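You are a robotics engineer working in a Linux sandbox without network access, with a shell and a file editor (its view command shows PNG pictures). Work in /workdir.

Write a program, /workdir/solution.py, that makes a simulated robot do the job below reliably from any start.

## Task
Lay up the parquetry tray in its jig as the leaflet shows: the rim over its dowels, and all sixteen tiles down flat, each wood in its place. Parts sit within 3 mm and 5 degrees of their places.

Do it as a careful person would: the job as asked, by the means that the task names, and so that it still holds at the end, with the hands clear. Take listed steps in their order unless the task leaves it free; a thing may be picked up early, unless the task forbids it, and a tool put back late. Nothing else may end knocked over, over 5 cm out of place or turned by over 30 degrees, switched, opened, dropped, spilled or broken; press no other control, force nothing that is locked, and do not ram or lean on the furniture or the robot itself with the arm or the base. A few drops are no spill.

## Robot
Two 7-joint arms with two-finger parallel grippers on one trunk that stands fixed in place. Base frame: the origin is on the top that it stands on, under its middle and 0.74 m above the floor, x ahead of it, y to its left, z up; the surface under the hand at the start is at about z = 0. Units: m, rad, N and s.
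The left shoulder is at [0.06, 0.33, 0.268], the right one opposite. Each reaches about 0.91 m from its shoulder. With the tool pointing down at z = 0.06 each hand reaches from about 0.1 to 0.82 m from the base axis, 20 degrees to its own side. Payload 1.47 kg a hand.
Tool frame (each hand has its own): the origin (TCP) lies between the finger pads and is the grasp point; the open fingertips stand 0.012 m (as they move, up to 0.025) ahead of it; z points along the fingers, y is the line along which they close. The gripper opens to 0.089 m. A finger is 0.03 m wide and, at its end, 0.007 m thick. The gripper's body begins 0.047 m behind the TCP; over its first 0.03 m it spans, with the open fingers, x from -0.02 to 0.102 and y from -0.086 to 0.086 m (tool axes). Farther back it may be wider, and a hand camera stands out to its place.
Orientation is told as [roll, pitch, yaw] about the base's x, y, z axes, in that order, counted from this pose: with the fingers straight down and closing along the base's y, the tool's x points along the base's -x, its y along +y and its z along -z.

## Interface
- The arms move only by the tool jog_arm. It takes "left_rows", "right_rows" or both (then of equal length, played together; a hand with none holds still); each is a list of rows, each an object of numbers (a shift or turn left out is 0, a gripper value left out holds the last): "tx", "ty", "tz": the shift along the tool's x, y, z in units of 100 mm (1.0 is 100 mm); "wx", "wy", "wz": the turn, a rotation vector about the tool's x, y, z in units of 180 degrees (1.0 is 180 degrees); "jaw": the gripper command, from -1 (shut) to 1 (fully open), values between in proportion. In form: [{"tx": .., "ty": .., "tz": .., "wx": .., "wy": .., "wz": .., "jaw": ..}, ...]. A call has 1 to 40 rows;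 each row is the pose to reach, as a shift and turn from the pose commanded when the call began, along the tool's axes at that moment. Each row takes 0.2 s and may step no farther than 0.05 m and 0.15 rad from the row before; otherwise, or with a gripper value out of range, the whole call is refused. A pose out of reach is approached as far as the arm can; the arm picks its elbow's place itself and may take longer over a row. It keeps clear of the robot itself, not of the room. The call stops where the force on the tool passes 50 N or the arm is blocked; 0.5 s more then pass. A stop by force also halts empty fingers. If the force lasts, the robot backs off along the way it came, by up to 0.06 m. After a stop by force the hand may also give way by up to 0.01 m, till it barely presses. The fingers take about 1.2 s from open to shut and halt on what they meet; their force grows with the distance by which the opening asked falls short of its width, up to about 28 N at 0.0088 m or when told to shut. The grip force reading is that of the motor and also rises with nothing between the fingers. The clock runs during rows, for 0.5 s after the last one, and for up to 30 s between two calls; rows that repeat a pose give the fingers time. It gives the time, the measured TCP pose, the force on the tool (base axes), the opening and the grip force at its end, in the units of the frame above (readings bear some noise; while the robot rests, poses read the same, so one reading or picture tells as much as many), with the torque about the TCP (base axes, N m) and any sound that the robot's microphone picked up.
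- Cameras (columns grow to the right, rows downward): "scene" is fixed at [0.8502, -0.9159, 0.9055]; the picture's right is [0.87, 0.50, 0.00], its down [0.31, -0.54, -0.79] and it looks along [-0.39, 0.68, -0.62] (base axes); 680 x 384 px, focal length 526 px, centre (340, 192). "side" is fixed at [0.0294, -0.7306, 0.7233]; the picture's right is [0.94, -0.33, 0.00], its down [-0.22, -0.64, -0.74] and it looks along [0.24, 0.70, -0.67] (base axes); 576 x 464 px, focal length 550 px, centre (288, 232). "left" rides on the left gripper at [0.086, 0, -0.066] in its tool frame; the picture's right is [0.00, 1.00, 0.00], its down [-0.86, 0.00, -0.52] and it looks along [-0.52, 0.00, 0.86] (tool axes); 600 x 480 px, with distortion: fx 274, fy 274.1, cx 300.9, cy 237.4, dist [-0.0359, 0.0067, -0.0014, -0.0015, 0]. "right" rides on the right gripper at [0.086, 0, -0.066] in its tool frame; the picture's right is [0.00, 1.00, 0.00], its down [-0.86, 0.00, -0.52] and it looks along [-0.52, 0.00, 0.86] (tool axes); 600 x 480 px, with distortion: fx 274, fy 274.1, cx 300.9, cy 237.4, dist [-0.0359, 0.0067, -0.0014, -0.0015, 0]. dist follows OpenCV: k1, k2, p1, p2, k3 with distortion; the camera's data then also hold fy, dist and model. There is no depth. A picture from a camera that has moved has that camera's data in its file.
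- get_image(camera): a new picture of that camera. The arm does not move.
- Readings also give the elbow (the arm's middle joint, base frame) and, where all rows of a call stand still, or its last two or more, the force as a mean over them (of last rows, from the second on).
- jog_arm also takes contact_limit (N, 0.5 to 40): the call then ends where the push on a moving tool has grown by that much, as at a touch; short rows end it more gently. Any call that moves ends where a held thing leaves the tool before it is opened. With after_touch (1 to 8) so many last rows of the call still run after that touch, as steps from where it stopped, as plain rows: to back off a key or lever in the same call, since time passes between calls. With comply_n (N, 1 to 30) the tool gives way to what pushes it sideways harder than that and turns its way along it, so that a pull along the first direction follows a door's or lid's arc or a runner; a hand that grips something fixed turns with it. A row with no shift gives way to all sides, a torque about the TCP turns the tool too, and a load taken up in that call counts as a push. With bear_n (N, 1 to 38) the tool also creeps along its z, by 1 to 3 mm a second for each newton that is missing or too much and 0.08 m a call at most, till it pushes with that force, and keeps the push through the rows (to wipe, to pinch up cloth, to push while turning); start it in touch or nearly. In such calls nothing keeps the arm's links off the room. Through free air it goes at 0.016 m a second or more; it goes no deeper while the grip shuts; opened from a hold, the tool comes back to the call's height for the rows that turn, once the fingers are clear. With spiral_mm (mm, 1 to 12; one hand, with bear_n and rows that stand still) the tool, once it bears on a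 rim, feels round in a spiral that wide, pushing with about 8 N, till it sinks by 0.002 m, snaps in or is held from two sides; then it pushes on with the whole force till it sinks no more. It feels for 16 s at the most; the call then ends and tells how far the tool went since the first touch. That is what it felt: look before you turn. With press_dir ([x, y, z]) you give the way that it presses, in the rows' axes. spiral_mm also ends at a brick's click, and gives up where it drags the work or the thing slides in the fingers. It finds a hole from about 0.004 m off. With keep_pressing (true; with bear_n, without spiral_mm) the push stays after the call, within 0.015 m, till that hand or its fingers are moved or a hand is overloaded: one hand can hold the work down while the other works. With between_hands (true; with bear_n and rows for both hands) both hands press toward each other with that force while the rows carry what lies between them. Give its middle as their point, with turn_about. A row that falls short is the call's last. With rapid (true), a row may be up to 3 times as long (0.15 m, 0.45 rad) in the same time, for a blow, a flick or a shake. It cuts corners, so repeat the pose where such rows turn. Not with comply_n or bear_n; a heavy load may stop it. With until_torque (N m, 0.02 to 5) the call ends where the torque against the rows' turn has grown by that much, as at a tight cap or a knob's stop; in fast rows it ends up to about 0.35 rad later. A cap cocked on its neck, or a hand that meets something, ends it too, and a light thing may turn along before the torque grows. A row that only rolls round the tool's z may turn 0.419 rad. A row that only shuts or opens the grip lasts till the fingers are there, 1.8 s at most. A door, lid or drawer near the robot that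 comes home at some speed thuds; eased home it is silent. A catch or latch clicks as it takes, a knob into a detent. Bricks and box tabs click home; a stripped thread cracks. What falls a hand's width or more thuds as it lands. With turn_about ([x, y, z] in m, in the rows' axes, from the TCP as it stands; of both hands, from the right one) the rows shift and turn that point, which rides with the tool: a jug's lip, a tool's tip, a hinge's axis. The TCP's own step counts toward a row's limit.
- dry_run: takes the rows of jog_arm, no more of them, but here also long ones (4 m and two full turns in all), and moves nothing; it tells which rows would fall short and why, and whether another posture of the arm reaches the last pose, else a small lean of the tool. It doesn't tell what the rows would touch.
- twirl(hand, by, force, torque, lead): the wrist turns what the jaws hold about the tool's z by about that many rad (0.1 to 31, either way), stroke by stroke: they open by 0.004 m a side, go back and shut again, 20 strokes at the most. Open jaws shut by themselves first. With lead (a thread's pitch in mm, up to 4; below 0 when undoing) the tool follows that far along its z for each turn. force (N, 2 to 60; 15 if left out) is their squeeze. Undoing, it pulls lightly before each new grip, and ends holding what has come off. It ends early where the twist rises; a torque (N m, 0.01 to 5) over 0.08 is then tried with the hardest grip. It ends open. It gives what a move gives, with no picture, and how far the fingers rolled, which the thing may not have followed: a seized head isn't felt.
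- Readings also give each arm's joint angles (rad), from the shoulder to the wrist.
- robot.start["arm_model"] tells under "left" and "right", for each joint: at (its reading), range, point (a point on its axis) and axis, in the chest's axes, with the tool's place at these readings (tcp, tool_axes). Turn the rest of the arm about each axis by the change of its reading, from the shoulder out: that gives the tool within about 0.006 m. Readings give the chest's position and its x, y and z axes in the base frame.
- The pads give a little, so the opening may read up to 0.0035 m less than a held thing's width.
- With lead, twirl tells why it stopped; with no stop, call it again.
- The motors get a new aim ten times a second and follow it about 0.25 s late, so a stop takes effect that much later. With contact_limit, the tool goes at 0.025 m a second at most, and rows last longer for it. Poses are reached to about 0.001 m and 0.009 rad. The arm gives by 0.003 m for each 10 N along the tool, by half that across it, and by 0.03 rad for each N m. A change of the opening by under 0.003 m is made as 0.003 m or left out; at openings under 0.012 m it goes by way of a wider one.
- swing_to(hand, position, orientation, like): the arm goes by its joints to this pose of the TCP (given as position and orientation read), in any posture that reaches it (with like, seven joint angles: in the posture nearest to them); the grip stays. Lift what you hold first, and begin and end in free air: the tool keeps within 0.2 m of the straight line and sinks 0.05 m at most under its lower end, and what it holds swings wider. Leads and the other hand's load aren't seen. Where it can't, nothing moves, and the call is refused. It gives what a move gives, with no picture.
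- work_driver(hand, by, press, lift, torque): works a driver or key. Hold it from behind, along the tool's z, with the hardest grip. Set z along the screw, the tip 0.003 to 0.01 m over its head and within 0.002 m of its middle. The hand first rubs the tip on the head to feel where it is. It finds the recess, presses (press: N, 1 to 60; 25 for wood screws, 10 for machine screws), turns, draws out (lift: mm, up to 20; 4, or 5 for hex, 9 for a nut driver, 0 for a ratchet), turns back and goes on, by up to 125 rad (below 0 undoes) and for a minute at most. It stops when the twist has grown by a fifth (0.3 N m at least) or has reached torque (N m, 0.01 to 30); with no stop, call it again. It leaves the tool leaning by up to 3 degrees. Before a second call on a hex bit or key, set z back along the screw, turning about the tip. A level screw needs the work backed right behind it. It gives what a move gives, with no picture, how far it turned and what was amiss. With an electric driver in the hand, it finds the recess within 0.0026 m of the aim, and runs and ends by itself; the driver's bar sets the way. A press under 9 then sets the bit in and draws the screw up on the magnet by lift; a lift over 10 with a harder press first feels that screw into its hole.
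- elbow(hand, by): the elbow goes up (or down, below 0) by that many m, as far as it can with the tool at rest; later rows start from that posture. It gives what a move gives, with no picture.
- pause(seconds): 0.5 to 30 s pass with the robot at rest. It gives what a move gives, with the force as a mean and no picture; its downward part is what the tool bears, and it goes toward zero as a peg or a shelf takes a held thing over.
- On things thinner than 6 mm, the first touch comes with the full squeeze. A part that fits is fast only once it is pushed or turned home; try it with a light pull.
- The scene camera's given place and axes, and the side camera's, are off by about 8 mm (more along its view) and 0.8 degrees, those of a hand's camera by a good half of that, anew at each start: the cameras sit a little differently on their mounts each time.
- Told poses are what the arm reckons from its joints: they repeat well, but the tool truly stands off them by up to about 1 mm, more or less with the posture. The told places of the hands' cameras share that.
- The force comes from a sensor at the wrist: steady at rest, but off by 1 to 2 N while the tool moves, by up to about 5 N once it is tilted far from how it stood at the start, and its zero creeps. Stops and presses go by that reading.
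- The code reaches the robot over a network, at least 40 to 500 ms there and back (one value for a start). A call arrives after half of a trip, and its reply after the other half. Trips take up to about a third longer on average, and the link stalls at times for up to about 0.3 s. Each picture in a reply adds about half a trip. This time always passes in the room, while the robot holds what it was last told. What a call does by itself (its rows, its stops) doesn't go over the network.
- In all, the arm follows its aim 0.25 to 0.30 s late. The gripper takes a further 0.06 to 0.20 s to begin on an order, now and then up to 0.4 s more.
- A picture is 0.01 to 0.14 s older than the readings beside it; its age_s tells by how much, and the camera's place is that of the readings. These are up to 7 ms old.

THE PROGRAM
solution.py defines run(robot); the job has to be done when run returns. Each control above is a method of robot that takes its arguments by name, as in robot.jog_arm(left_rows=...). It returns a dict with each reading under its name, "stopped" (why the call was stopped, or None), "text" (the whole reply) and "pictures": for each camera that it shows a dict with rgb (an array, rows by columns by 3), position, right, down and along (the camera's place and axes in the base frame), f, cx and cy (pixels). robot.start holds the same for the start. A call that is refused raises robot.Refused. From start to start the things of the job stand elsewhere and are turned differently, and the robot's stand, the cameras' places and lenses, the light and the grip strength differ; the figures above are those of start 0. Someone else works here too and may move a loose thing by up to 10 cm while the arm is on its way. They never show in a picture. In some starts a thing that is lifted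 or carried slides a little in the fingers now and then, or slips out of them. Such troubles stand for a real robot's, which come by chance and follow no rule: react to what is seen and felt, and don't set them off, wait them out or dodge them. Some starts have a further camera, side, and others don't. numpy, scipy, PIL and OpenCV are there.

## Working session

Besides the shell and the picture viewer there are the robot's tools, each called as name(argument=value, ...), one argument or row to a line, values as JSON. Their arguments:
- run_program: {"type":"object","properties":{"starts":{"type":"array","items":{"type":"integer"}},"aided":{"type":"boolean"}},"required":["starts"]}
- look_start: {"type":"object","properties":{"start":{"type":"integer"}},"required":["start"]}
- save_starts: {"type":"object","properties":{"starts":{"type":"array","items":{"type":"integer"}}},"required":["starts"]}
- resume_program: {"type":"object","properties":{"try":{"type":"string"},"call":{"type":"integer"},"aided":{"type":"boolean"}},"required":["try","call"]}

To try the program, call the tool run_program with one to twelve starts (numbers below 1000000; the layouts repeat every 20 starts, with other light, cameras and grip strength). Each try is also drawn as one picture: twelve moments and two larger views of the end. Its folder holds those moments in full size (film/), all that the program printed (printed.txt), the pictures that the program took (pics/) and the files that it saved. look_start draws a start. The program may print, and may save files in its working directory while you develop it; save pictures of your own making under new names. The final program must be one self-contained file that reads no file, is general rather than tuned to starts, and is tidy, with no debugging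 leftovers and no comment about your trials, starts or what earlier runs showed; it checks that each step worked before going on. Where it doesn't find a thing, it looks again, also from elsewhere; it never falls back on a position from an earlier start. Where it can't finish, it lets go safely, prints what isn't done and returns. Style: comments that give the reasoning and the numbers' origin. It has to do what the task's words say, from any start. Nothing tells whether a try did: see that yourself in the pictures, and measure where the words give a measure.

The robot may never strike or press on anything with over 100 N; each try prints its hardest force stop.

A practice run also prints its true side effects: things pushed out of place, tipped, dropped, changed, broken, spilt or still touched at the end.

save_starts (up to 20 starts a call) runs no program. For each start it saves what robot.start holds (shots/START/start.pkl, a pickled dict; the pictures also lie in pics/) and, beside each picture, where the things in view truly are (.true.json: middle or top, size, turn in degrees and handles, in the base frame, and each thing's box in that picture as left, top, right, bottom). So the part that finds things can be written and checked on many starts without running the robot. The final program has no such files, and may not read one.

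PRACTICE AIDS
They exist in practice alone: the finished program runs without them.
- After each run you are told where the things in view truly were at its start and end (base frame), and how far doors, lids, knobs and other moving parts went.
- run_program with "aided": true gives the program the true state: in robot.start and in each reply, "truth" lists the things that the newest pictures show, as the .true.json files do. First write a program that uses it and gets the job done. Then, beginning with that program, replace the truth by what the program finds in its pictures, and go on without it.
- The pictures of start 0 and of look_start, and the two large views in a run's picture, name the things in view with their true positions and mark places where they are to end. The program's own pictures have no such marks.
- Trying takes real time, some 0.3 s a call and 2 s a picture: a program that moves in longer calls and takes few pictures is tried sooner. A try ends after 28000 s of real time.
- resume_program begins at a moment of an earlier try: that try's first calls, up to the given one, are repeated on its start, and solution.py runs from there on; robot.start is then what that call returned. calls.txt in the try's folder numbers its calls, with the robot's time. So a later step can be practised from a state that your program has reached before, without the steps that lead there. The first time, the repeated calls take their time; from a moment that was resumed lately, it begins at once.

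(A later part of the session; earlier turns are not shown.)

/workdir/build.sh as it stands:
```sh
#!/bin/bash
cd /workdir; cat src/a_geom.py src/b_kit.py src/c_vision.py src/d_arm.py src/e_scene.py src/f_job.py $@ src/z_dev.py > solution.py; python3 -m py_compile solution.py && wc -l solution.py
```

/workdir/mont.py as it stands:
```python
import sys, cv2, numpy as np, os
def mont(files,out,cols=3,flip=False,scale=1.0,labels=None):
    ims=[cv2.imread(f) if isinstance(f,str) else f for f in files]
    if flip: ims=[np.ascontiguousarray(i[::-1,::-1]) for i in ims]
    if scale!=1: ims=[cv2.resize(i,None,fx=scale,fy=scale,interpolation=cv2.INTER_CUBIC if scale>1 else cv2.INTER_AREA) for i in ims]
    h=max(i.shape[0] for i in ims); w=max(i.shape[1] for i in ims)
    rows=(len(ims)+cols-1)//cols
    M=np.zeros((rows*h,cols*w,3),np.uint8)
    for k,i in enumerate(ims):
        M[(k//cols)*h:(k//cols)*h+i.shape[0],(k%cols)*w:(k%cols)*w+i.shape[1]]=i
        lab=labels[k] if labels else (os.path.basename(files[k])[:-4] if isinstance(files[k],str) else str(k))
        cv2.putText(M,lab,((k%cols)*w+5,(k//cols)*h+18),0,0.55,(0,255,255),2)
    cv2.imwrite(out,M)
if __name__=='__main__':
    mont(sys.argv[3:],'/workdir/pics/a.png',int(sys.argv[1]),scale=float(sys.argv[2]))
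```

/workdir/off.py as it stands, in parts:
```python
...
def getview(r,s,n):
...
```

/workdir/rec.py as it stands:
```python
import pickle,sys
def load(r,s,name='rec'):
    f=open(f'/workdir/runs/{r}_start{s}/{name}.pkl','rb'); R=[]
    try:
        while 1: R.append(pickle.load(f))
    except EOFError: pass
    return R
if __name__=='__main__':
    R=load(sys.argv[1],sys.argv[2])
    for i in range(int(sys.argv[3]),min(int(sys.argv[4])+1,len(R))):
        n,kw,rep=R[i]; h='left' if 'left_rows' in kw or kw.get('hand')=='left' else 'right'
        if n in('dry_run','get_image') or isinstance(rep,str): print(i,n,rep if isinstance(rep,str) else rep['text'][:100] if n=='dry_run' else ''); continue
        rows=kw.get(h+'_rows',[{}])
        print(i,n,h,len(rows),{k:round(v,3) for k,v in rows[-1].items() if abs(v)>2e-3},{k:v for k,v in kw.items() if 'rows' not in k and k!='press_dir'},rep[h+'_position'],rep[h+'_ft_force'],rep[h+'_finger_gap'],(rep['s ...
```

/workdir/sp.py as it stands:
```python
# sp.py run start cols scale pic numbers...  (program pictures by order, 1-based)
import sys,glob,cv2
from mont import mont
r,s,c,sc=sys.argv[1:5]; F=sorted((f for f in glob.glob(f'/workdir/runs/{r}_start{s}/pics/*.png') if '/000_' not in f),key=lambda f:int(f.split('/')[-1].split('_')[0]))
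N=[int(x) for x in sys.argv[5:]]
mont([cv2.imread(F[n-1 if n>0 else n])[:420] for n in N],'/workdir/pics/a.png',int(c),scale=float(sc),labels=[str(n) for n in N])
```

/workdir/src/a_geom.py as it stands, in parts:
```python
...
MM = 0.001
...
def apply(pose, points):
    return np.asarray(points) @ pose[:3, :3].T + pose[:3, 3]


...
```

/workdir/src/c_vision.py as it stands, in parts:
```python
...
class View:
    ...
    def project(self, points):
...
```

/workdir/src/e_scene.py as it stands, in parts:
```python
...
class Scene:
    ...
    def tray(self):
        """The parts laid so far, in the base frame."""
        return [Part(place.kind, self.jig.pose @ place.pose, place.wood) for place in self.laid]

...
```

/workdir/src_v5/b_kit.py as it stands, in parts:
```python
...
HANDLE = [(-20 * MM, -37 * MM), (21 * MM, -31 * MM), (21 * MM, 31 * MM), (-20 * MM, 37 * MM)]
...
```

resume_program(
  try="025_start400",
  call=80,
  aided=true,
)

```text
start 400: the program ran to its end; ended at 181 s after 18 calls; force stops 0; side effects: tray end2 is still touched; picture: runs/026_start400/film.png
truly, at the start (base frame, m): rim rail middle [0.475, 0.18, 0.013], turned -82.0 degrees; rim end middle [0.337, -0.381, 0.013], turned -88.0 degrees; rim rail middle [0.486, -0.01, 0.013], turned -90.0 degrees; rim end middle [0.384, 0.588, 0.013], turned 61.0 degrees; maple tile middle [0.465, 0.342, 0.007], turned -121.0 degrees; maple tile middle [0.386, -0.142, 0.007], turned -61.0 degrees; maple tile middle [0.386, 0.434, 0.007], turned -120.0 degrees; maple tile middle [0.125, -0.135, 0.007], turned -45.0 degrees; maple tile middle [0.307, 0.342, 0.007], turned -120.0 degrees; maple tile middle [0.386, -0.234, 0.007], turned -57.0 degrees; walnut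 tile middle [0.149, 0.252, 0.007], turned -104.0 degrees; walnut tile middle [0.465, 0.434, 0.007], turned -119.0 degrees; walnut tile middle [0.202, 0.429, 0.007], turned -139.0 degrees; walnut tile middle [0.31, -0.262, 0.007], turned -93.0 degrees; walnut tile middle [0.557, -0.205, 0.007], turned -62.0 degrees; walnut tile middle [0.386, 0.342, 0.007], turned -119.0 degrees
truly, at the end (base frame, m): rim rail middle [0.406, 0.099, 0.032], turned 90.0 degrees; rim end middle [0.337, -0.381, 0.013], turned -88.0 degrees; rim rail middle [0.214, 0.1, 0.032], turned -90.0 degrees; rim end middle [0.308, 0.22, 0.069], turned 89.0 degrees; maple tile middle [0.465, 0.342, 0.007], turned -121.0 degrees; maple tile middle [0.386, -0.142, 0.007], turned -61.0 degrees; maple tile middle [0.392, 0.39, 0.007], turned -104.0 degrees; maple tile middle [0.125, -0.135, 0.007], turned -45.0 degrees; maple tile middle [0.326, 0.27, 0.017], turned 129.0 degrees; maple tile middle [0.386, -0.234, 0.007], turned -57.0 degrees; walnut tile middle [0.149, 0.252, 0.007], turned -104.0 degrees; walnut tile middle [0.465, 0.434, 0.007], turned -119.0 degrees; walnut tile middle [0.202, 0.429, 0.007], turned -139.0 degrees; walnut tile middle [0.31, -0.262, 0.007], turned -93.0 degrees; walnut tile middle [0.557, -0.205, 0.007], turned -62.0 degrees; walnut tile middle [0.39, 0.328, 0.007], turned -119.0 degrees
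[0.4204 0.5533 0.0326] [0.35950592 0.20548196 0.1074895 ] 0.018
3 13 [[0.42  0.553 0.039]
 [0.42  0.553 0.067]
 [0.42  0.553 0.095]
 [0.431 0.514 0.096]
 [0.437 0.474 0.097]
 [0.44  0.435 0.099]
 [0.438 0.397 0.1  ]
 [0.433 0.36  0.101]
 [0.424 0.325 0.102]
 [0.412 0.291 0.104]
 [0.397 0.26  0.105]
 [0.379 0.231 0.106]
 [0.36  0.205 0.107]]
[0.421 0.553 0.095] 0.0192 [('rim end', [0.337, -0.381, 0.013]), ('rim end', [0.387, 0.58, 0.034])]
[0.438 0.474 0.098] 0.0184 [('rim end', [0.337, -0.381, 0.013]), ('rim end', [0.401, 0.497, 0.037])]
[0.438 0.397 0.1  ] 0.0184 [('rim end', [0.337, -0.381, 0.013]), ('rim end', [0.399, 0.417, 0.039])]
[0.424 0.325 0.102] 0.0184 [('rim end', [0.337, -0.381, 0.013]), ('rim end', [0.384, 0.342, 0.042])]
[0.398 0.26  0.106] 0.0184 [('rim end', [0.337, -0.381, 0.013]), ('rim end', [0.348, 0.279, 0.066])]
[0.36  0.206 0.107] 0.0184 [('rim end', [0.337, -0.381, 0.013]), ('rim end', [0.308, 0.22, 0.069])]
```

```bash
cd /workdir; cp final_1.py solution.py; ls runs/026_start400/pics | grep png | tr '\n' ' '; python3 - <<'E'
import cv2,glob
from mont import mont
S=sorted(glob.glob('runs/026_start400/pics/*_scene.png'))[-6:]; L=sorted(glob.glob('runs/026_start400/pics/*_left.png'))[-6:]
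I=[]
for s in S: I.append(cv2.resize(cv2.imread(s)[40:300,330:655],(450,360)))
for l in L: I.append(cv2.resize(cv2.imread(l),(450,360)))
mont(I,'pics/a.png',3,scale=0.9)
E
```

```text
104_scene.png 105_left.png 107_scene.png 108_left.png 110_scene.png 111_left.png 113_scene.png 114_left.png 116_scene.png 117_left.png 119_scene.png 120_left.png 
```

View /workdir/pics/a.png

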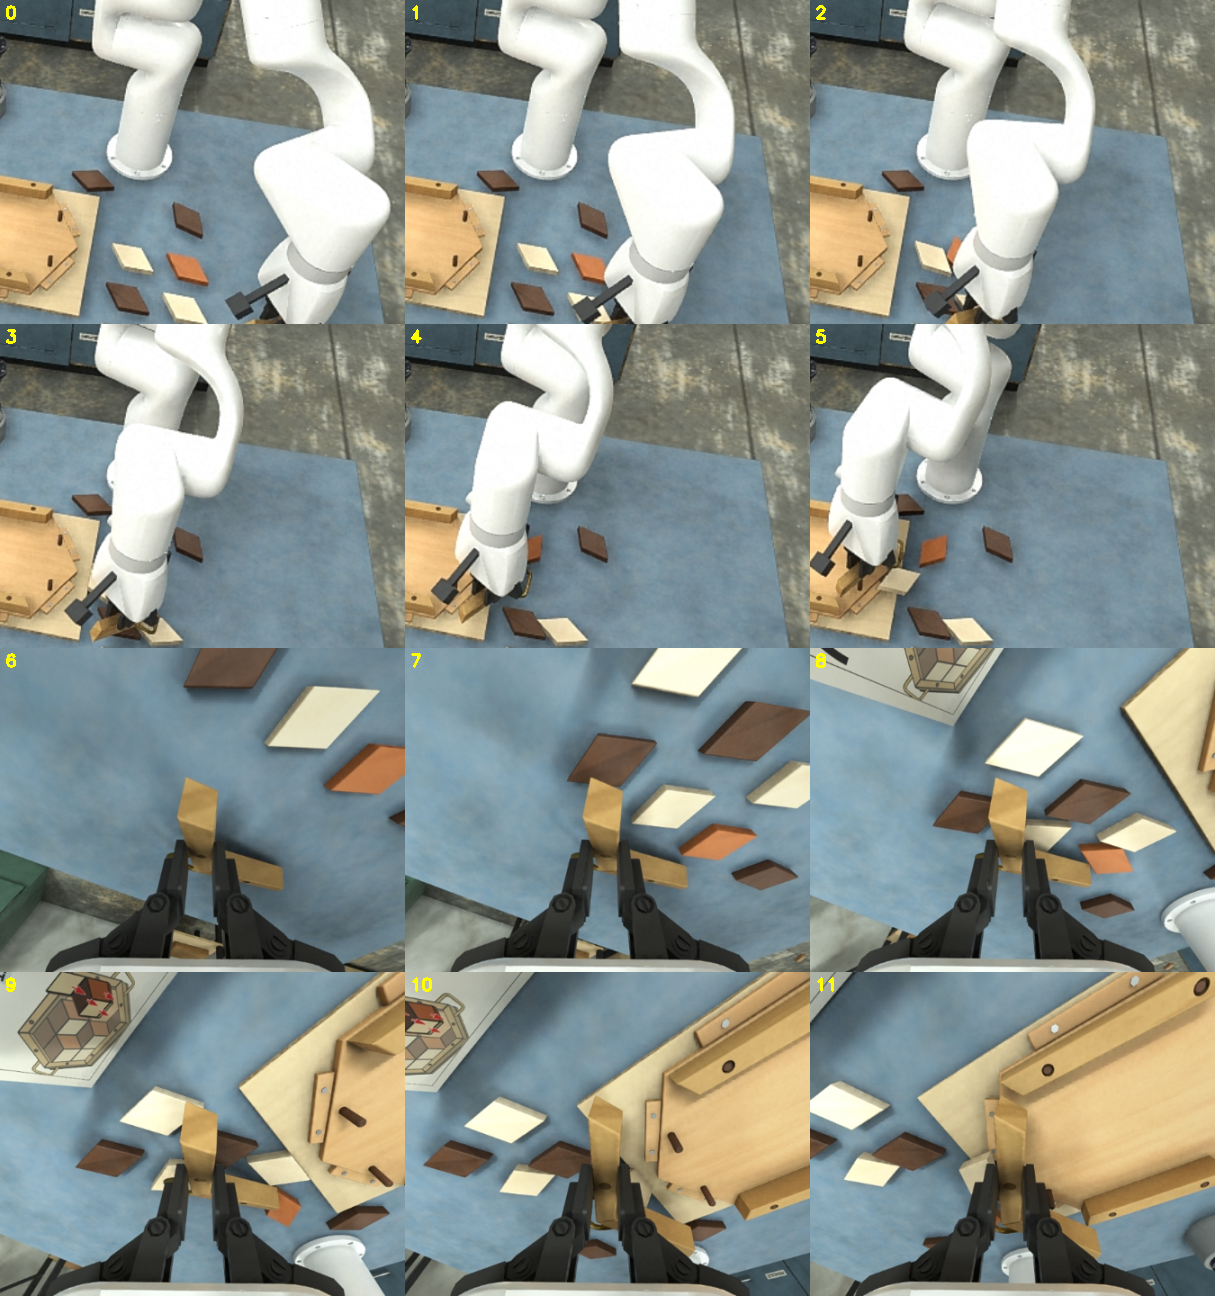

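```bash
cd /workdir; cat src/b_kit.py; ls runs/025_start400/pics/*.png | grep -v /000_ | wc -l; awk '$2>900' runs/025_start400/calls.txt | awk '{printf "%s:%s ", $2,substr($4,1,1)}'
```

```text
# ------------------------------------------------------------------------------- the kit
# Sizes are those of the parts as the hand cameras measure them. The tray is a hexagon on a
# triangular lattice of 50 mm, whose rows lie 43.3 mm apart; the tiles are 0.3 mm smaller.

PITCH = 50 * MM
ROW = PITCH * SIN60
TILE_SIDE = 49.7 * MM
TILE_WIDTH = TILE_SIDE * SIN60
TILE_HEIGHT = 14 * MM
RIM_WIDTH, RIM_HEIGHT = 18 * MM, 26 * MM
MITRE = RIM_WIDTH / np.sqrt(3)
BOARD_TOP, FLOOR, DOWEL_TOP = 9 * MM, 19 * MM, 44 * MM
HOLE_RADIUS = 4.4 * MM
RAIL_HALF, LEG = 85.25 * MM, 120.8 * MM

# The jig's x points away from the robot and its y along the tray. A rail's x runs along it
# and its y to the inner side. An end's origin is its outer corner, its x points outward.
RAIL_AT, END_AT = 95.85 * MM, 146.2 * MM
DOWELS = [(i * x, j * y) for x, y in ((RAIL_AT, 50 * MM), (47.8 * MM, 108.15 * MM))
          for i in (1, -1) for j in (1, -1)]


def leg_point(side, along, inward):
    return along * np.array([-0.5, side * SIN60]) + inward * np.array([-SIN60, -side * 0.5])


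HANDLE = [(-20 * MM, -37 * MM), (21 * MM, -31 * MM), (21 * MM, 31 * MM), (-20 * MM, 37 * MM)]
SHAPES = {
    'jig': [Prism(box(-0.125, 0.125, -0.17, 0.17), 0, BOARD_TOP),
            Prism(MM * np.array([(0, -147.4), (106.2, -86.1), (106.2, 86.1), (0, 147.4),
                                 (-106.2, 86.1), (-106.2, -86.1)]), BOARD_TOP, FLOOR, foot=False)]
           + [Prism(circle(at, 4 * MM), FLOOR, DOWEL_TOP, 1 * MM, foot=False) for at in DOWELS],
    'tile': [Prism(TILE_SIDE * np.array([(SIN60, 0), (0, 0.5), (-SIN60, 0), (0, -0.5)]),
                   0, TILE_HEIGHT, 1 * MM)],
    'rail': [Prism([(-RAIL_HALF, -RIM_WIDTH / 2), (RAIL_HALF, -RIM_WIDTH / 2),
                    (RAIL_HALF - MITRE, RIM_WIDTH / 2), (MITRE - RAIL_HALF, RIM_WIDTH / 2)],
                   0, RIM_HEIGHT)],
    'end': [Prism([leg_point(side, 0, 0), leg_point(side, LEG, 0),
                   leg_point(side, LEG - MITRE, RIM_WIDTH), leg_point(side, MITRE, RIM_WIDTH)],
                  0, RIM_HEIGHT, joint=3) for side in (1, -1)],
}
HOLES = {'rail': [np.array([side * 50 * MM, 0, RIM_HEIGHT]) for side in (1, -1)],
         'end': [np.r_[leg_point(side, LEG / 2, RIM_WIDTH / 2), RIM_HEIGHT] for side in (1, -1)]}

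# The leaflet stands like a tent: 425 mm wide, its face leaning back by 30 degrees to a ridge
# 270 mm high. The prism lies on its side, with its origin in the middle of the front foot.
LEAFLET_HALF = 0.213
SHAPES['leaflet'] = [Prism([(0, 0), (0.3, 0), (0.15, 0.27)], -LEAFLET_HALF, LEAFLET_HALF)]
ON_ITS_SIDE = nudge([0, 0, 0, 90 * DEG, 0, 0])
LEAFLET_STRIP = box(0, 0.025, -LEAFLET_HALF, LEAFLET_HALF)

WIDTH = {'tile': TILE_WIDTH, 'rail': RIM_WIDTH, 'end': RIM_WIDTH}
HEIGHT = {'tile': TILE_HEIGHT, 'rail': RIM_HEIGHT, 'end': RIM_HEIGHT}

RIM_PLACES = [('rail', flat(RAIL_AT, 0, FLOOR, 90 * DEG)),
              ('rail', flat(-RAIL_AT, 0, FLOOR, -90 * DEG)),
              ('end', flat(0, END_AT, FLOOR, 90 * DEG)),
              ('end', flat(0, -END_AT, FLOOR, -90 * DEG))]

# How a tile keeps off a wall while it is lowered, and by how much:
OPEN = 'open', 3 * MM           # clear of the arm's errors
WIDE = 'open', 7 * MM           # farther, where a tip would else graze a third wall
GUIDE = 'guide', 3 * MM         # the rim, felt for first, since a tile stands opposite
CORNERED = 'finger', 17 * MM    # the rim, with a finger between; the tile is pushed home after
NARROW = 'open', 0.0            # not at all, as there is no room to spare
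ENCLOSED = 'slot', 0.0          # nor for a finger, as there are tiles on both sides

# The pattern, as the leaflet's view from above has it, four tiles to each of its steps 4 to 7.
# Each line: the wood; the tile's middle, in pitches to the right and rows up; and the two walls
# that it is pressed home against, by the direction toward them (degrees on the leaflet, 0 to
# the right and 90 up). Pressing each tile home gathers all the play for the last ones.
PATTERN = [
    ('maple', -1.25, -1.5, {270: OPEN, 210: CORNERED}),
    ('maple', -1.75, -0.5, {270: OPEN, 210: WIDE}),
    ('walnut', -1.75, 0.5, {150: OPEN, 270: OPEN}),
    ('walnut', -1.25, 1.5, {90: GUIDE, 150: CORNERED}),
    ('maple', -0.25, -1.5, {270: OPEN, 210: OPEN}),
    ('cherry', -1, 0, {150: OPEN, 210: WIDE}),
    ('walnut', -0.25, -0.5, {270: OPEN, 150: OPEN}),
    ('maple', -0.25, 0.5, {270: OPEN, 210: WIDE}),
    ('walnut', -0.25, 1.5, {90: GUIDE, 150: OPEN}),
    ('cherry', 0.5, 1, {210: OPEN, 150: WIDE}),
    ('cherry', 0.5, -1, {150: OPEN, 210: WIDE}),
    ('walnut', 1.25, -1.5, {330: GUIDE, 270: CORNERED}),
    ('maple', 1.25, 1.5, {30: GUIDE, 90: CORNERED}),
    ('cherry', 2, 0, {330: CORNERED, 30: CORNERED}),
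    ('maple', 1.25, -0.5, {270: NARROW, 30: ENCLOSED}),
    ('walnut', 1.25, 0.5, {}),
]
# All tiles of one wood lie alike: the direction of their long diagonal on the leaflet.
GRAIN = {'walnut': 30, 'cherry': 90, 'maple': 150}


def direction(degrees):
    """A direction on the leaflet in the jig's frame: the leaflet's right is the jig's -y."""
    return np.array([np.sin(degrees * DEG), -np.cos(degrees * DEG), 0])


class Place:
    """Where a part belongs, in the jig's frame, and by which way a tile gets there."""

    def __init__(self, kind, pose, wood='oak', walls=()):
        self.kind, self.wood, self.plan = kind, wood, walls
        self.pose = self.entry = self.release = pose
        self.walls = np.reshape([direction(degrees) for degrees in walls], (-1, 3))
        self.enclosed = kind == 'tile' and not any(walls[degrees][1] for degrees in walls)
        self.gaps = []      # (kind, width, the shift that closes it by one and keeps the other)
        for degrees, way in zip(walls, np.linalg.pinv(self.walls).T):
            how, gap = walls[degrees]
            self.gaps.append((how, gap, way))
            self.entry = shifted(self.entry, *(-gap * way))
            if how == 'finger':
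                self.release = shifted(self.release, *(-gap * way))

    def from_afar(self, extra):
        """The same place, with the tile let go that much farther from its walls."""
        walls = {degrees: ('finger', gap + extra) for degrees, (_, gap) in self.plan.items()}
        return Place(self.kind, self.pose, self.wood, walls)

    def way_home(self, pose):
        """The shift that closes what gaps over 2 mm a tile has left, where its back is free.
        If it lies beyond one wall's place, the other wall will have given way as much."""
        gaps = self.walls @ (self.pose - pose)[:3, 3]
        gaps -= np.min(gaps, initial=0) * (self.release is not self.pose)
        return sum((gap * way for gap, (how, _, way) in zip(gaps, self.gaps)
                    if gap > 2 * MM and how in ('open', 'finger')), np.zeros(3))

    def misfit(self, pose):
        """How far a part lies beside the place, and how far it is turned from it."""
        period = np.pi if self.kind == 'tile' else 2 * np.pi
        return apart(pose, self.pose), abs(wrap(yaw_of(pose) - yaw_of(self.pose), period))

    def __str__(self):
        x, y = self.pose[:2, 3] / MM
        return f'{self.wood} {self.kind} at ({x:.0f}, {y:.0f}) mm in the jig'


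PLACES = [Place(kind, pose) for kind, pose in RIM_PLACES] + [
    Place('tile', flat(up * ROW, -right * PITCH, FLOOR, (GRAIN[wood] - 90) * DEG), wood, walls)
    for wood, right, up, walls in PATTERN]


136
904.1:j 905.7:e 910.9:j 913.5:j 914.9:e 915.2:g 918.7:j 920.0:e 920.2:g 923.9:j 925.5:e 925.7:g 935.9:j 937.3:j 937.5:g 941.1:j 941.4:g 945.0:j 945.3:g 954.9:j 956.5:e 956.8:g 960.2:j 960.4:g 963.8:j 965.1:e 965.5:g 975.7:j 977.1:j 978.3:e 978.6:g 980.1:j 981.4:j 987.8:j 988.8:j 989.9:e 992.6:s 997.9:j 999.5:j 999.8:g 1003.4:j 1004.9:e 1005.2:g 1008.5:j 1010.1:e 1010.4:g 1020.8:j 1022.0:e 1022.3:g 1023.6:j 1024.8:j 1030.5:j 1031.7:e 1032.7:j 1033.7:j 1034.8:e 1036.9:s 1042.3:j 1044.0:j 1044.3:g 1047.6:j 1049.2:e 1049.4:g 1052.8:j 1054.4:e 1054.7:g 1061.7:j 1062.1:g 1063.5:j 1064.5:j 1069.6:j 1070.8:e 1071.8:j 1073.4:e 1074.8:s 1080.0:j 1081.7:j 1081.9:g 1085.3:j 1086.8:e 1087.1:g 1090.5:j 1092.1:e 1092.4:g 1099.4:j 1099.7:g 1101.1:j 1102.2:j 1103.4:j 1108.2:j 1109.5:e 1110.7:j 1111.8:e 1113.7:s 1118.9:j 1120.5:j 1120.8:g 1124.2:j 1125.7:e 1126.0:g 1129.3:j 1130.9:e 1131.2:g 1142.0:j 1142.3:g 1143.7:j 1144.9:j 1150.5:j 1151.6:j 1152.9:e 1154.9:s 1160.2:j 1161.8:j 1162.1:g 1165.5:j 1167.1:e 1167.3:g 1170.7:j 1172.3:e 1172.6:g 1180.8:j 1181.1:g 1182.5:j 1183.8:j 1189.4:j 1190.7:e 1193.5:s 1198.8:j 1200.0:j 1201.6:j 1201.8:g 1205.2:j 1206.7:e 1207.0:g 1210.4:j 1212.0:e 1212.3:g 1223.2:j 1224.5:e 1224.7:g 1226.1:j 1227.3:j 1232.9:j 1233.9:j 1235.2:e 1237.1:s 1242.4:j 1244.0:j 1244.2:g 1247.6:j 1249.1:e 1249.4:g 1252.7:j 1254.3:e 1254.6:g 1262.6:j 1264.1:e 1264.4:g 1266.3:j 1266.6:g 1268.0:j 1269.2:j 1274.2:j 1275.3:e 1277.2:s 1282.4:j 1284.0:j 1284.3:g 1287.7:j 1289.2:e 1289.5:g 1293.0:j 1294.6:e 1294.9:g 1305.9:j 1307.2:e 1310.0:s 1316.2:j 1319.8:j 1321.3:e 1321.5:g 1322.9:j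 1323.9:j 1331.8:j 1333.4:j 1334.8:e 1336.6:j 1337.8:e 1339.4:s 
```

```bash
cd /workdir; python3 sp.py 025 400 6 0.37 $(seq -42 -1)
```

```text
(no output)
```

View /workdir/pics/a.png

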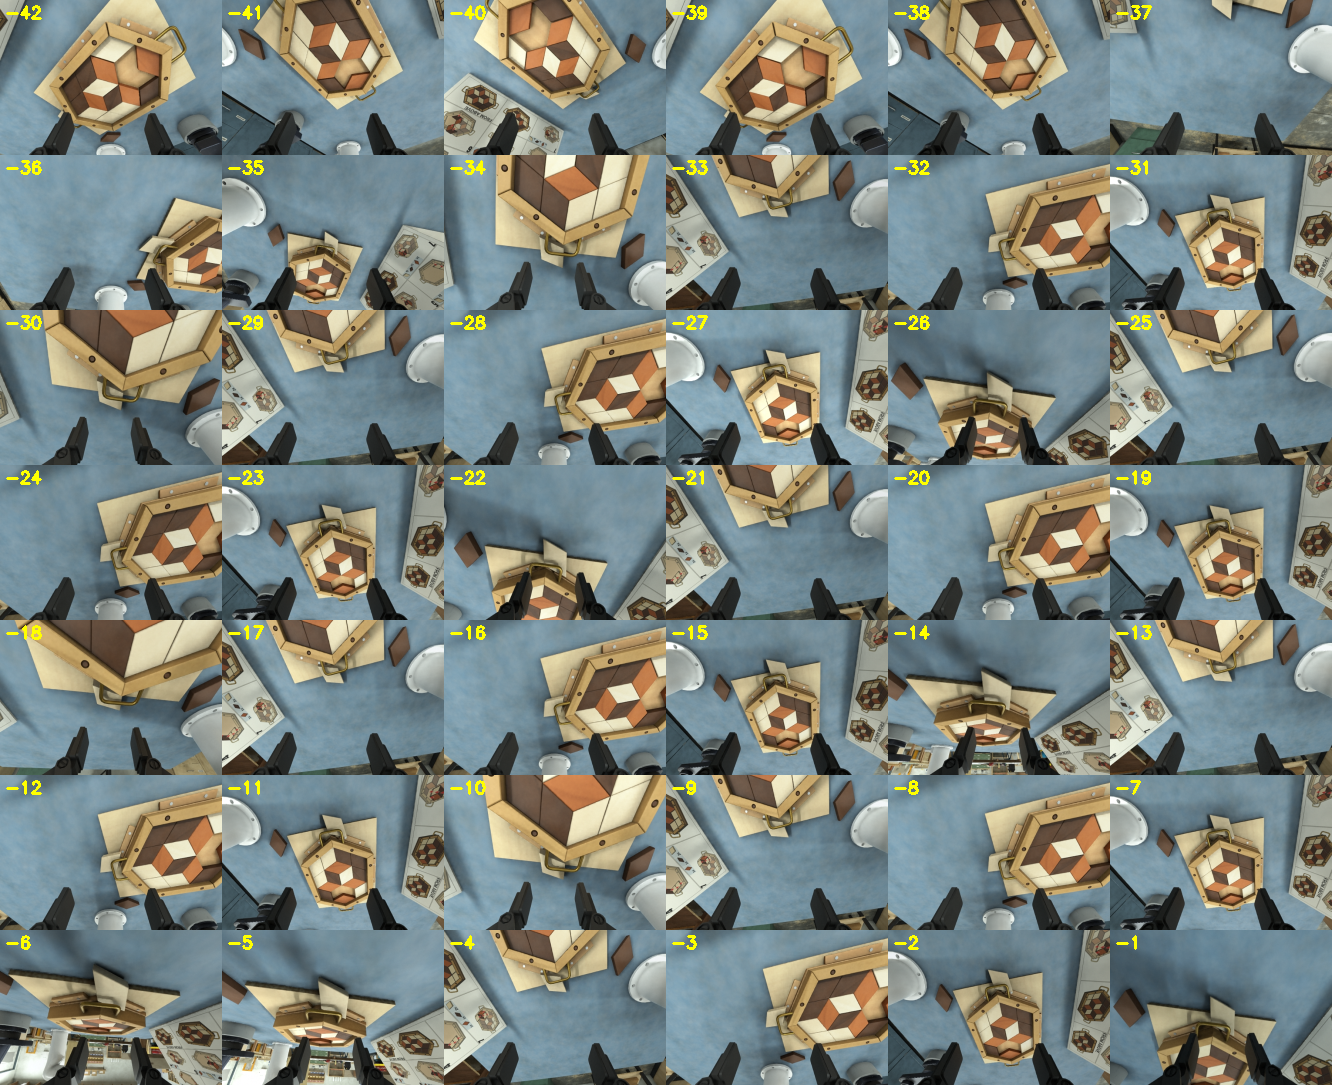

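```bash
cd /workdir; cp -r src src_v6; sed -n 215,465p src/c_vision.py; grep -n "distance(\|clearance(" src/c_vision.py; python3 - <<'E'
import json,glob
f=glob.glob('/workdir/shots/*/**/*scene.true.json',recursive=True)[0]
d=json.load(open(f)); d=d if isinstance(d,list) else d.get('things')
print([t for t in d if 'end' in t['name']][0])
E
```

```text
                jacobian = np.zeros((len(points), len(value)))
                jacobian[:, :6] = -twist_slopes(view.camera, points, slopes)
                jacobian[:, 6:12] = twist_slopes(jig.pose, points, slopes)
                jacobian[:, 12 + 6 * i:18 + 6 * i] = -twist_slopes(view.tool, points, slopes)
                blocks.append((jacobian, errors, weights))
            jacobian, errors, weights = map(np.concatenate, zip(*blocks))
            value += robust_step(jacobian, errors, weights, value, spread, window)
        results.append((matched(errors, weights), value))
    log('  starts', [round(quality, 2) for quality, _ in results])
    quality, value = max(results, key=lambda result: result[0])
    assume(value)
    return quality


# A plan of the table, as far as the arms reach: rows run along x, columns along y.
CELL = 2.5 * MM
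CORNER = np.array([-0.15, -1.0])
GRID = np.stack(np.meshgrid(CORNER[0] + CELL * np.arange(380), CORNER[1] + CELL * np.arange(800),
                            [0.0], indexing='ij'), -1)[:, :, 0]


def blueness(colours):
    return np.log((colours[..., 2] + 8) / (colours[..., 0] + 8))


def table_colour(views):
    """The table is blue, and fills most of what the survey sees within 0.35 m."""
    colours = []
    for view in views:
        points = GRID[::4, ::4].reshape(-1, 3)
        points = points[np.linalg.norm(points[:, :2] - view.camera[:2, 3], axis=1) < 0.35]
        colours.append(view.sample(view.project(points[view.shows(points)])[None])[0])
    colours = np.vstack(colours)
    return np.median(colours[blueness(colours) > np.median(blueness(colours))], 0)


def footprints(view, height):
    """The plan as one view has it: 1 where something of that height stands, -1 on bare
    table, 0 where it can't tell.

    A thing stands on a cell only if the cell's whole column is seen against something that
    isn't table. That takes the slanting view out of the things' outlines."""
    covered = blueness(view.image) < 0.5 * blueness(view.arm.table) - 0.04
    signs = np.where(covered, 1, -1).astype(np.float32)
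    signs[HAND_ROW:] = 0
    for finger in view.fingers:
        pixels = view.project(apply(view.tool, np.vstack([finger.start, finger.end])))
        hull = cv2.convexHull(pixels.astype(np.int32))
        cv2.fillConvexPoly(signs, hull, 0)
        cv2.polylines(signs, [hull], True, 0, 9)
    plan = np.zeros(GRID.shape[:2], np.float32)
    # Farther off than 55 degrees from straight down, things hide too much of each other.
    near = np.linalg.norm(GRID[..., :2] - view.camera[:2, 3], axis=-1) < 1.43 * view.camera[2, 3]
    rows, columns = np.flatnonzero(near.any(1)), np.flatnonzero(near.any(0))
    window = np.s_[rows[0]:rows[-1] + 1, columns[0]:columns[-1] + 1]
    plan[window] = near[window] * np.min([
        cv2.remap(signs, view.project(GRID[window] + z * UP).astype(np.float32), None,
                  cv2.INTER_LINEAR) for z in (1 * MM, height / 2, height - 1 * MM)], 0)
    return plan


def merged_plan(views, height):
    plans = [footprints(view, height) for view in views]
    return sum(plans) / np.maximum(sum(plan != 0 for plan in plans), 1)


def paint(outlines, pose, grow=0.0, shape=GRID.shape[:2], corner=CORNER):
    """A mask of the outlines at that pose, on cells counted from `corner`."""
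    mask = np.zeros(shape, np.uint8)
    for outline in outlines:
        points = np.asarray(outline) @ pose[:2, :2].T + pose[:2, 3]
        cells = np.round(16 * (points - corner)[:, ::-1] / CELL).astype(np.int32)
        cv2.fillConvexPoly(mask, cells, 1, shift=4)
    return cv2.distanceTransform(1 - mask, cv2.DIST_L2, 3) <= grow / CELL


def search(plan, outlines, yaws, least, ignored=()):
    """Poses, best first, where the outlines are covered and a band of table lies round them.
    A perfect match scores 1; half of the band covered, or of the outlines bare, scores 0.5."""
    half = int(max(np.linalg.norm(outline, axis=1).max() for outline in outlines) / CELL) + 5
    shape, corner = (2 * half + 1,) * 2, -half * CELL
    x, y, width, height = cv2.boundingRect((plan > 0).astype(np.uint8))
    if not width:
        return []
    x, y = max(x - 8, 0), max(y - 8, 0)
    plan = plan[y:y + height + 16, x:x + width + 16]
    best, best_yaw = np.full(plan.shape, -1.0), np.zeros(plan.shape)
    for yaw in yaws:
        turn = flat(yaw=yaw)
        inside = paint(outlines, turn, 0, shape, corner)
        band = paint(outlines, turn, 8 * MM, shape, corner) & ~inside
        band &= ~paint(ignored, turn, 4 * MM, shape, corner)
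        kernel = (inside / inside.sum() - band / band.sum()).astype(np.float32) / 2
        score = cv2.filter2D(plan, -1, kernel, borderType=cv2.BORDER_CONSTANT)
        best_yaw[score > best], best = yaw, np.maximum(score, best)
    found = []
    while best.max() > least:
        row, column = np.unravel_index(best.argmax(), best.shape)
        place = CORNER + CELL * np.array([row + y, column + x])
        found.append((best[row, column], flat(*place, yaw=best_yaw[row, column])))
        cv2.circle(best, (int(column), int(row)), int(0.035 / CELL), -1, -1)
    return found


def lookup(image, pixels):
    """An image's values at the nearest pixels; beyond its edge, those of the edge."""
    columns, rows = np.moveaxis(np.round(pixels).astype(int), -1, 0)
    return image[np.clip(rows, 0, image.shape[0] - 1), np.clip(columns, 0, image.shape[1] - 1)]


def on_plan(plan, points):
    """A plan's values under these points."""
    return lookup(plan, (points[..., 1::-1] - CORNER[::-1]) / CELL)


class StraySearch:
    """Finds a part that has fallen, however it came to lie. Random poses are set down on what
    is known to be there, and those that agree best with the pictures are improved."""

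    RANDOM = np.random.default_rng(0)

    def __init__(self, lost, views, others):
        self.lost, self.views, self.others = lost, views, others
        self.middle = lost.body().mean(0)
        self.face_a, self.face_b = (np.vstack([getattr(prism, name) for prism in lost.prisms])
                                    for name in ('face_a', 'face_b'))
        # Things are drawn 3 mm smaller, so that a part lying against one isn't lifted onto it.
        self.ground = np.zeros(GRID.shape[:2])
        for other in others:
            for prism in other.prisms if other.tilt < 4 * DEG else ():
                mask = cv2.erode(paint([prism.outline], other.pose).astype(np.uint8), None)
                self.ground = np.maximum(self.ground, mask * (other.pose[2, 3] + prism.top))
        self.wood, self.field = [], []
        for view in views:
            inside = np.zeros(view.image.shape[:2], bool)
            inside[1:HAND_ROW, 1:-1] = True
            offs = {wood: view.off_colour(view.image, wood) for wood in WOODS}
            wood = np.clip(2 - offs[lost.wood] / 3, 0, 1)
            wood *= np.clip(2 + np.min(list(offs.values()), 0) - offs[lost.wood], 0, 1)
            self.wood.append(np.where(inside, wood, 0.3))
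            # An edge as a complex number with twice its angle, so that both flanks add up.
            dx, dy = (cv2.Sobel(view.image, -1, *order) / 4 for order in ((1, 0), (0, 1)))
            field = ((dx + 1j * dy) ** 2).sum(2)
            field *= inside / (abs(field) + (2.5 * EDGE_STEP) ** 2)
            # The upper edges of what is known to be there are no evidence.
            known = np.zeros(field.shape, np.uint8)
            for other in others:
                for prism in other.prisms if other.kind != 'leaflet' else ():
                    top = np.c_[prism.outline, np.full(len(prism.outline), prism.top)]
                    pixels = view.project(apply(other.pose, top))
                    cv2.polylines(known, [np.round(pixels).astype(np.int32)], True, 1, 6)
            self.field.append(field * (1 - known))

    def placed(self, points, poses):
        return points @ np.swapaxes(poses[:, :3, :3], 1, 2) + poses[:, None, :3, 3]

    def poses(self, spots, turns):
        """The poses with the part's middle over these spots, turned so and set down."""
        poses = np.tile(np.eye(4), (len(spots), 1, 1))
        poses[:, :3, :3] = turns.as_matrix()
        poses[:, :2, 3] = spots - turns.apply(self.middle)[:, :2]
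        skin = self.placed(self.lost.skin, poses)
        poses[:, 2, 3] = (on_plan(self.ground, skin) - skin[..., 2]).max(1)
        return poses

    def colour(self, poses):
        points = self.placed(self.lost.body(), poses)
        return np.mean([lookup(wood, view.project(points)).mean(1)
                        for view, wood in zip(self.views, self.wood)], 0)

    def scores(self, poses, blur):
        edges = self.lost.edges
        points, total, length = self.placed(edges.reshape(-1, 3), poses), 0, 1e-9
        for view, field in zip(self.views, self.field):
            field = blur * (cv2.GaussianBlur(field.real, (0, 0), blur)
                            + 1j * cv2.GaussianBlur(field.imag, (0, 0), blur))
            eyes = ((view.camera[:3, 3] - poses[:, :3, 3])[:, None] @ poses[:, :3, :3])
            sight = eyes - edges[:, 0]
            shown = np.maximum((sight * self.face_a).sum(2), (sight * self.face_b).sum(2)) > 0
            pixels = view.project(points).reshape(len(poses), -1, 4, 2)
            span = (pixels[:, :, -1] - pixels[:, :, 0]) @ (1, 1j) + 1e-9
            weight = shown * np.sqrt(abs(span))
            agreement = -(lookup(field, pixels).mean(2) * (abs(span) / span) ** 2).real
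            total, length = total + (weight * agreement).sum(1), length + weight.sum(1)
        return total / length + 0.4 * self.colour(poses)

    def guesses(self, centre, count):
        """Spots within 0.15 m of the centre, and turns. Half lie level. Tiles spin as they
        fall; the long parts mostly keep their heading, but a rail may roll onto any face."""
        random, kind = self.RANDOM, self.lost.kind
        spots = centre[:2, 3] + random.uniform(-0.15, 0.15, (count, 2))
        spins = np.pi if kind == 'tile' else random.choice((0.5, 0.5, 0.5, np.pi), count)
        yaws = random.normal(yaw_of(self.lost.pose), spins, count)
        rolls = random.integers(4 if kind == 'rail' else 1, size=count) * np.pi / 2
        tilts = random.choice((0, 0, 0, 0.15, 0.3, 0.7), (count, 1)) * (1, 1, 0)
        tilts *= random.normal(size=(count, 3)) * (1 if kind == 'tile' else 0.4)
        return spots, (Rotation.from_rotvec(tilts)
                       * Rotation.from_euler('ZX', np.c_[yaws, rolls]))

    def improved(self, poses, blur, shift, turn, tries=24):
        """Each pose, or the best of some random changes to it; and the scores."""
        count = len(poses)
        sizes = self.RANDOM.normal(size=(count, tries, 5)) * self.RANDOM.random((count, tries, 1))
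        sizes[:, 0] = 0
        sizes, poses = sizes.reshape(-1, 5), np.repeat(poses, tries, 0)
        poses = self.poses(self.placed(self.middle[None], poses)[:, 0, :2] + shift * sizes[:, :2],
                           Rotation.from_rotvec(turn * sizes[:, 2:])
                           * Rotation.from_matrix(poses[:, :3, :3]))
        scores = self.scores(poses, blur).reshape(count, tries)
        return poses[np.arange(count) * tries + scores.argmax(1)], scores.max(1)

    def find(self, centre, likely, misses):
        """The part as it lies now, or None. The `likely` poses are tried in any case. Where a
        hand has missed it before, more evidence is asked for."""
        poses, turn = [], 0.3 if self.lost.kind == 'tile' else 0.12
        for _ in range(16):
            guesses = self.poses(*self.guesses(centre, 20000))
            guesses = guesses[np.argsort(-self.colour(guesses))[:5000]]
            poses.extend(guesses[np.argsort(-self.scores(guesses, 4))[:30]])
        poses = np.array(poses)
        for blur, keep in ((4, 400), (3, 300), (3, 200), (2, 150), (2, 150), (1.5, 150)):
            poses, scores = self.improved(poses, blur, 2 * MM * blur, turn * blur / 4)
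            poses = poses[np.argsort(-scores)[:keep]]
        # The best few of each cluster are fitted to the edges.
        starts, found = [], []
        for pose in poses:
            if len(starts) < 15 and sum(apart(pose, start) < 15 * MM for start in starts) < 4:
                starts.append(pose)
        for start in starts + list(likely):
            part = Part(self.lost.kind, start, self.lost.wood)
            quality = fit(part, self.views, self.others, FALLEN, (4, 3, 2, 2))
            colour = self.colour(part.pose[None])[0]
            solid = np.vstack([part.skin] + [part.body() * (1, 1, level) for level in (0, 1, 2)])
            # It can't lie inside something else. But it may have pushed things aside as it fell,
            # so a very good match is doubted only where one of its own like lies.
            room = clearance(apply(part.pose, solid), [
                other for other in self.others if min(quality, colour) < 0.85
                or (other.kind, other.wood) == (part.kind, part.wood)])
            log('  stray', part.pose[:3, 3] / MM, yaw_of(part.pose) / DEG, part.tilt / DEG, quality, colour, room / MM)
            least = 0.55 + 0.12 * sum(apart(part.pose, miss) < 10 * MM for miss in misses)
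            if min(quality, colour) > least and room > -3.5 * MM:
                found.append((-quality - colour / 2, part))
        return self.righted(cheapest(found)[1]) if found else None

    def righted(self, part):
        """A part looks the same turned over. Of the two poses, take that with the top upward,
        or for a rail on its side that with the heading that it had."""
        if (part.pose[:3, 0] @ self.lost.pose[:3, 0] if part.on_its_side else part.pose[2, 2]) < 0:
            over = (np.pi, 0, 0) if part.kind == 'end' else (0, np.pi, 0)
            part.pose = part.pose @ nudge([0, 0, HEIGHT[part.kind], *over])
        return part
450:            room = clearance(apply(part.pose, solid), [
{'name': 'rim end', 'centre': [0.31, -0.594, 0.013], 'size': [0.09, 0.209, 0.026], 'yaw': -99.0, 'tilt': 0, 'foot_top_z': [0.0, 0.026], 'box': [141, 248, 203, 329]}
```

```bash
cd /workdir; cat off.py; ./build.sh; cat > t41.py <<'E'
from off import *
from mont import mont
import pickle
E
sed -n 1,110p src/c_vision.py
```

```text
# offline helpers: views(run,start) -> list of (snap, View)
import pickle,glob,json,sys,os,time
exec(open('/workdir/solution.py').read().split('# ---- dev shim')[0])
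def log(*a,**k): pass
from rec import load
from mont import mont
np.set_printoptions(precision=2,suppress=True,linewidth=200)
class _A: pass
import functools
load=functools.lru_cache(4)(load)
def getview(r,s,n):
    sn=load(r,s,'snap'); sn=sn[n-1 if n>0 else n]; F=sorted((f for f in glob.glob(f'/workdir/runs/{r}_start{s}/pics/*.png') if '/000_' not in f),key=lambda f:int(f.split('/')[-1].split('_')[0]))
    f=F[n-1 if n>0 else n]; p=json.load(open(f[:-4]+'.json')); p['rgb']=cv2.imread(f)[...,::-1]
    a=_A(); a.pose,a.gap,a.mount,a.table,a.name=sn['pose'],sn['gap'],sn['mount'],sn['table'],sn['arm']
    v=View(p,a); v.raw=p['rgb']
    j=Scene(); j.jig=sn['jig'] is not None and Part('jig',sn['jig']) or None; j.leaflet=Part('leaflet',sn['leaflet']) if sn['leaflet'] is not None else None
    j.laid=[PLACES[k] for k in sn['laid']]; j.loose=[Part(k,p,w or 'oak') for k,p,w in sn['loose']]; j.sn=sn
    if 'bare' in sn: j.bare=np.unpackbits(sn['bare']).reshape(j.bare.shape).astype(bool)
    for p in j.loose: p.range=0.3; p.score=0.8
    return j,v
def draw(v,parts,others,k=2,window=3):
    im=cv2.resize(v.raw[:420,:,::-1],None,fx=k,fy=k,interpolation=cv2.INTER_CUBIC)
    for p in parts:
        pts,sl,e,w=v.edge_errors(p,others,window)
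        if not len(pts): continue
        for px,ee,ww in zip(v.project(pts),e,w):
            c=(255,0,0) if ww==0 else (0,200,0) if abs(ee)<0.6 else (0,255,255) if abs(ee)<1.2 else (0,0,255)
            cv2.circle(im,tuple(((px+.5)*k*16-8).astype(int)),24,c,-1,cv2.LINE_AA,4)
    return im
2100 solution.py
# -------------------------------------------------------------------------------- vision

# The hand camera as the task gives it, in the tool frame; calibration corrects it.
ALONG = unit(np.array([-0.5176, 0, 0.8556]))
MOUNT = frame((0.086, 0, -0.066), np.array([(0, 1, 0), np.cross(ALONG, (0, 1, 0)), ALONG]).T)
HAND_ROW = 415      # below this row of a picture the gripper's body and links begin
EDGE_STEP = 4       # the least change of colour per pixel that counts as an edge
# A wood's red, green and blue in a picture over those of the table, in logarithms. The rim and
# the tray's floor both count as oak.
WOODS = {'maple': (0.6, 0.385, 0.15), 'cherry': (0.41, -0.22, -0.79),
         'walnut': (-0.215, -0.655, -0.985), 'oak': (0.49, 0.135, -0.33)}
# By how much light and shade alter the brightness, the red over green and the red over blue.
WOOD_SPREAD = (0.2, 0.035, 0.07)
CLIPPED = 245       # a colour's value from which on it may truly be any amount higher


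def tip_ahead(gap):
    """How far the fingertips stand ahead of the TCP: they swing on links as they open."""
    return MM * np.interp(gap / MM, (0, 22.4, 44.5, 58.1, 75, 88.7),
                          (24.2, 25.2, 23.6, 21.4, 17, 12))


def finger_prisms(gap):
    """What the fingers and their links hide, in the tool frame."""
    tip = tip_ahead(gap)
    return [Prism(box(-0.016, 0.016, side * gap / 2, side * (gap / 2 + thick)),
                  tip - far, tip - near + 2 * MM)
            for side in (1, -1)
            for thick, near, far in ((0.008, 0, 0.024), (0.016, 0.016, 0.05), (0.05, 0.04, 0.07))]


class View:
    """A picture of a hand camera, with the tool's pose at that moment."""

    def __init__(self, picture, arm):
        self.arm, self.tool, self.fingers = arm, arm.pose, finger_prisms(arm.gap)
        self.image = cv2.GaussianBlur(picture['rgb'].astype(np.float32), (0, 0), 0.7)
        self.focal = np.array([picture['f'], picture.get('fy', picture['f'])])
        self.centre = np.array([picture['cx'], picture['cy']])
        self.distortion = picture.get('dist', np.zeros(5))

    @property
    def camera(self):
        return self.tool @ self.arm.mount

    def project(self, points):
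        points = apply(inverse(self.camera), points)
        depth = np.maximum(points[..., 2], 1 * MM)
        x, y = np.clip(points[..., 0] / depth, -2, 2), np.clip(points[..., 1] / depth, -2, 2)
        k1, k2, p1, p2, k3 = self.distortion
        r = x * x + y * y
        scale = 1 + r * (k1 + r * (k2 + r * k3))
        return self.centre + self.focal * np.stack(
            [x * scale + 2 * p1 * x * y + p2 * (r + 2 * x * x),
             y * scale + 2 * p2 * x * y + p1 * (r + 2 * y * y)], -1)

    def sample(self, pixels):
        """The colours at an (n, m, 2) array of pixels."""
        return cv2.remap(self.image, pixels.astype(np.float32), None, cv2.INTER_LINEAR,
                         borderMode=cv2.BORDER_REPLICATE)

    def shows(self, points, others=()):
        """Which points lie in the picture, hidden by neither the fingers nor other parts."""
        pixels = self.project(points)
        shown = ((pixels > 5) & (pixels < (self.image.shape[1] - 5, HAND_ROW))).all(1)
        in_tool = apply(inverse(self.tool), points)
        for finger in self.fingers:
            shown &= ~finger.hides(self.arm.mount[:3, 3], in_tool, 1.5 * MM)
        for other in others:
            shown &= ~other.hides(self.camera[:3, 3], points)
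        return shown

    def edge_errors(self, part, others, window, play=0.0):
        """Compare the part's edges with the picture's, looking `window` pixels to each side.
        A crease counts as met within `play`: from close by, its chamfer shows as a band.

        Returns the edge points, the change of their errors per metre that they move, the
        errors in pixels, and their weights (zero where the picture has no edge)."""
        points, tangents, weights = part.edge_points(self.camera[:3, 3], 3.5 / self.focal[0])
        shown = self.shows(points, [other for other in others if other is not part])
        points, tangents, weights = points[shown], tangents[shown], weights[shown]
        if not len(points):
            return points, points, weights, weights
        pixels = self.project(points)
        slopes = (self.project(points[:, None] + 1e-4 * np.eye(3)) - pixels[:, None]) / 1e-4
        along = unit((slopes * tangents[:, :, None]).sum(1))
        across = np.c_[-along[:, 1], along[:, 0]]
        offsets = np.arange(-window - 1, window + 1.1, 0.5)
        lines = pixels[:, None] + offsets[:, None] * across[:, None]
        colours = sum(self.sample(lines + k * along[:, None]) for k in (-1, 0, 1)) / 3
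        steps = np.linalg.norm(colours[:, 2:] - colours[:, :-2], axis=2)
        before, step, after, offsets = steps[:, :-2], steps[:, 1:-1], steps[:, 2:], offsets[2:-2]
        # Of the peaks, a strong and near one is the likeliest; a parabola gives its middle.
        merit = np.sqrt(step) * np.exp(-0.5 * (offsets / window) ** 2)
        merit *= (step > before) & (step >= after) & (step > EDGE_STEP)
        best = np.arange(len(points)), merit.argmax(1)
        bend = np.minimum(before - 2 * step + after, -1e-6)[best]
        found = offsets[best[1]] + 0.25 * np.clip((before - after)[best] / bend, -1, 1)
        slopes = (slopes * across[:, None]).sum(2)
        band = play * (weights < 1) * np.linalg.norm(slopes, axis=1)
        weights = weights * np.minimum(step[best] / 15, 1) * (merit[best] > 0)
        slopes[abs(found) < band] = 0
        return points, slopes, np.clip(found, -band, band) - found, weights

    def off_colour(self, colours, wood):
        """By how many spreads colours differ from a wood's. Where a bright picture clips a
        channel, that is taken to fit in with the blue, which is the last to clip."""
        logs = np.log((colours + 4) / (self.arm.table + 4)) - WOODS[wood]
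        blue = np.where(colours > CLIPPED, np.maximum(logs, 0), logs)[..., 2:]
        logs = np.where(colours > CLIPPED, np.maximum(logs, blue), logs)
```

```bash
cd /workdir; cat > t41.py <<'E'
from off import *
ims=[]
for n in (-1,-2,-3):
    j,v=getview('022',300,n)
    im=cv2.resize(v.raw[:420,:,::-1],None,fx=3,fy=3,interpolation=cv2.INTER_CUBIC)
    for end in j.tray()[2:4]:
        im2=im.copy()
        for z,c in ((8,(255,0,0)),(13,(0,200,0)),(18,(0,0,255))):
            px=v.project(apply(end.pose,np.c_[HANDLE,np.full(4,z*MM)]))
            cv2.polylines(im2,[((px+.5)*3).astype(np.int32)],True,c,1,cv2.LINE_AA)
        c=(px.mean(0)*3).astype(int)
        if 0<c[0]<1800 and 0<c[1]<1260:
            P=cv2.copyMakeBorder(im2,200,200,200,200,0); ims.append(P[c[1]:c[1]+400,c[0]:c[0]+400])
mont(ims,'pics/a.png',3)
E
python3 t41.py
```

```text
(no output)
```

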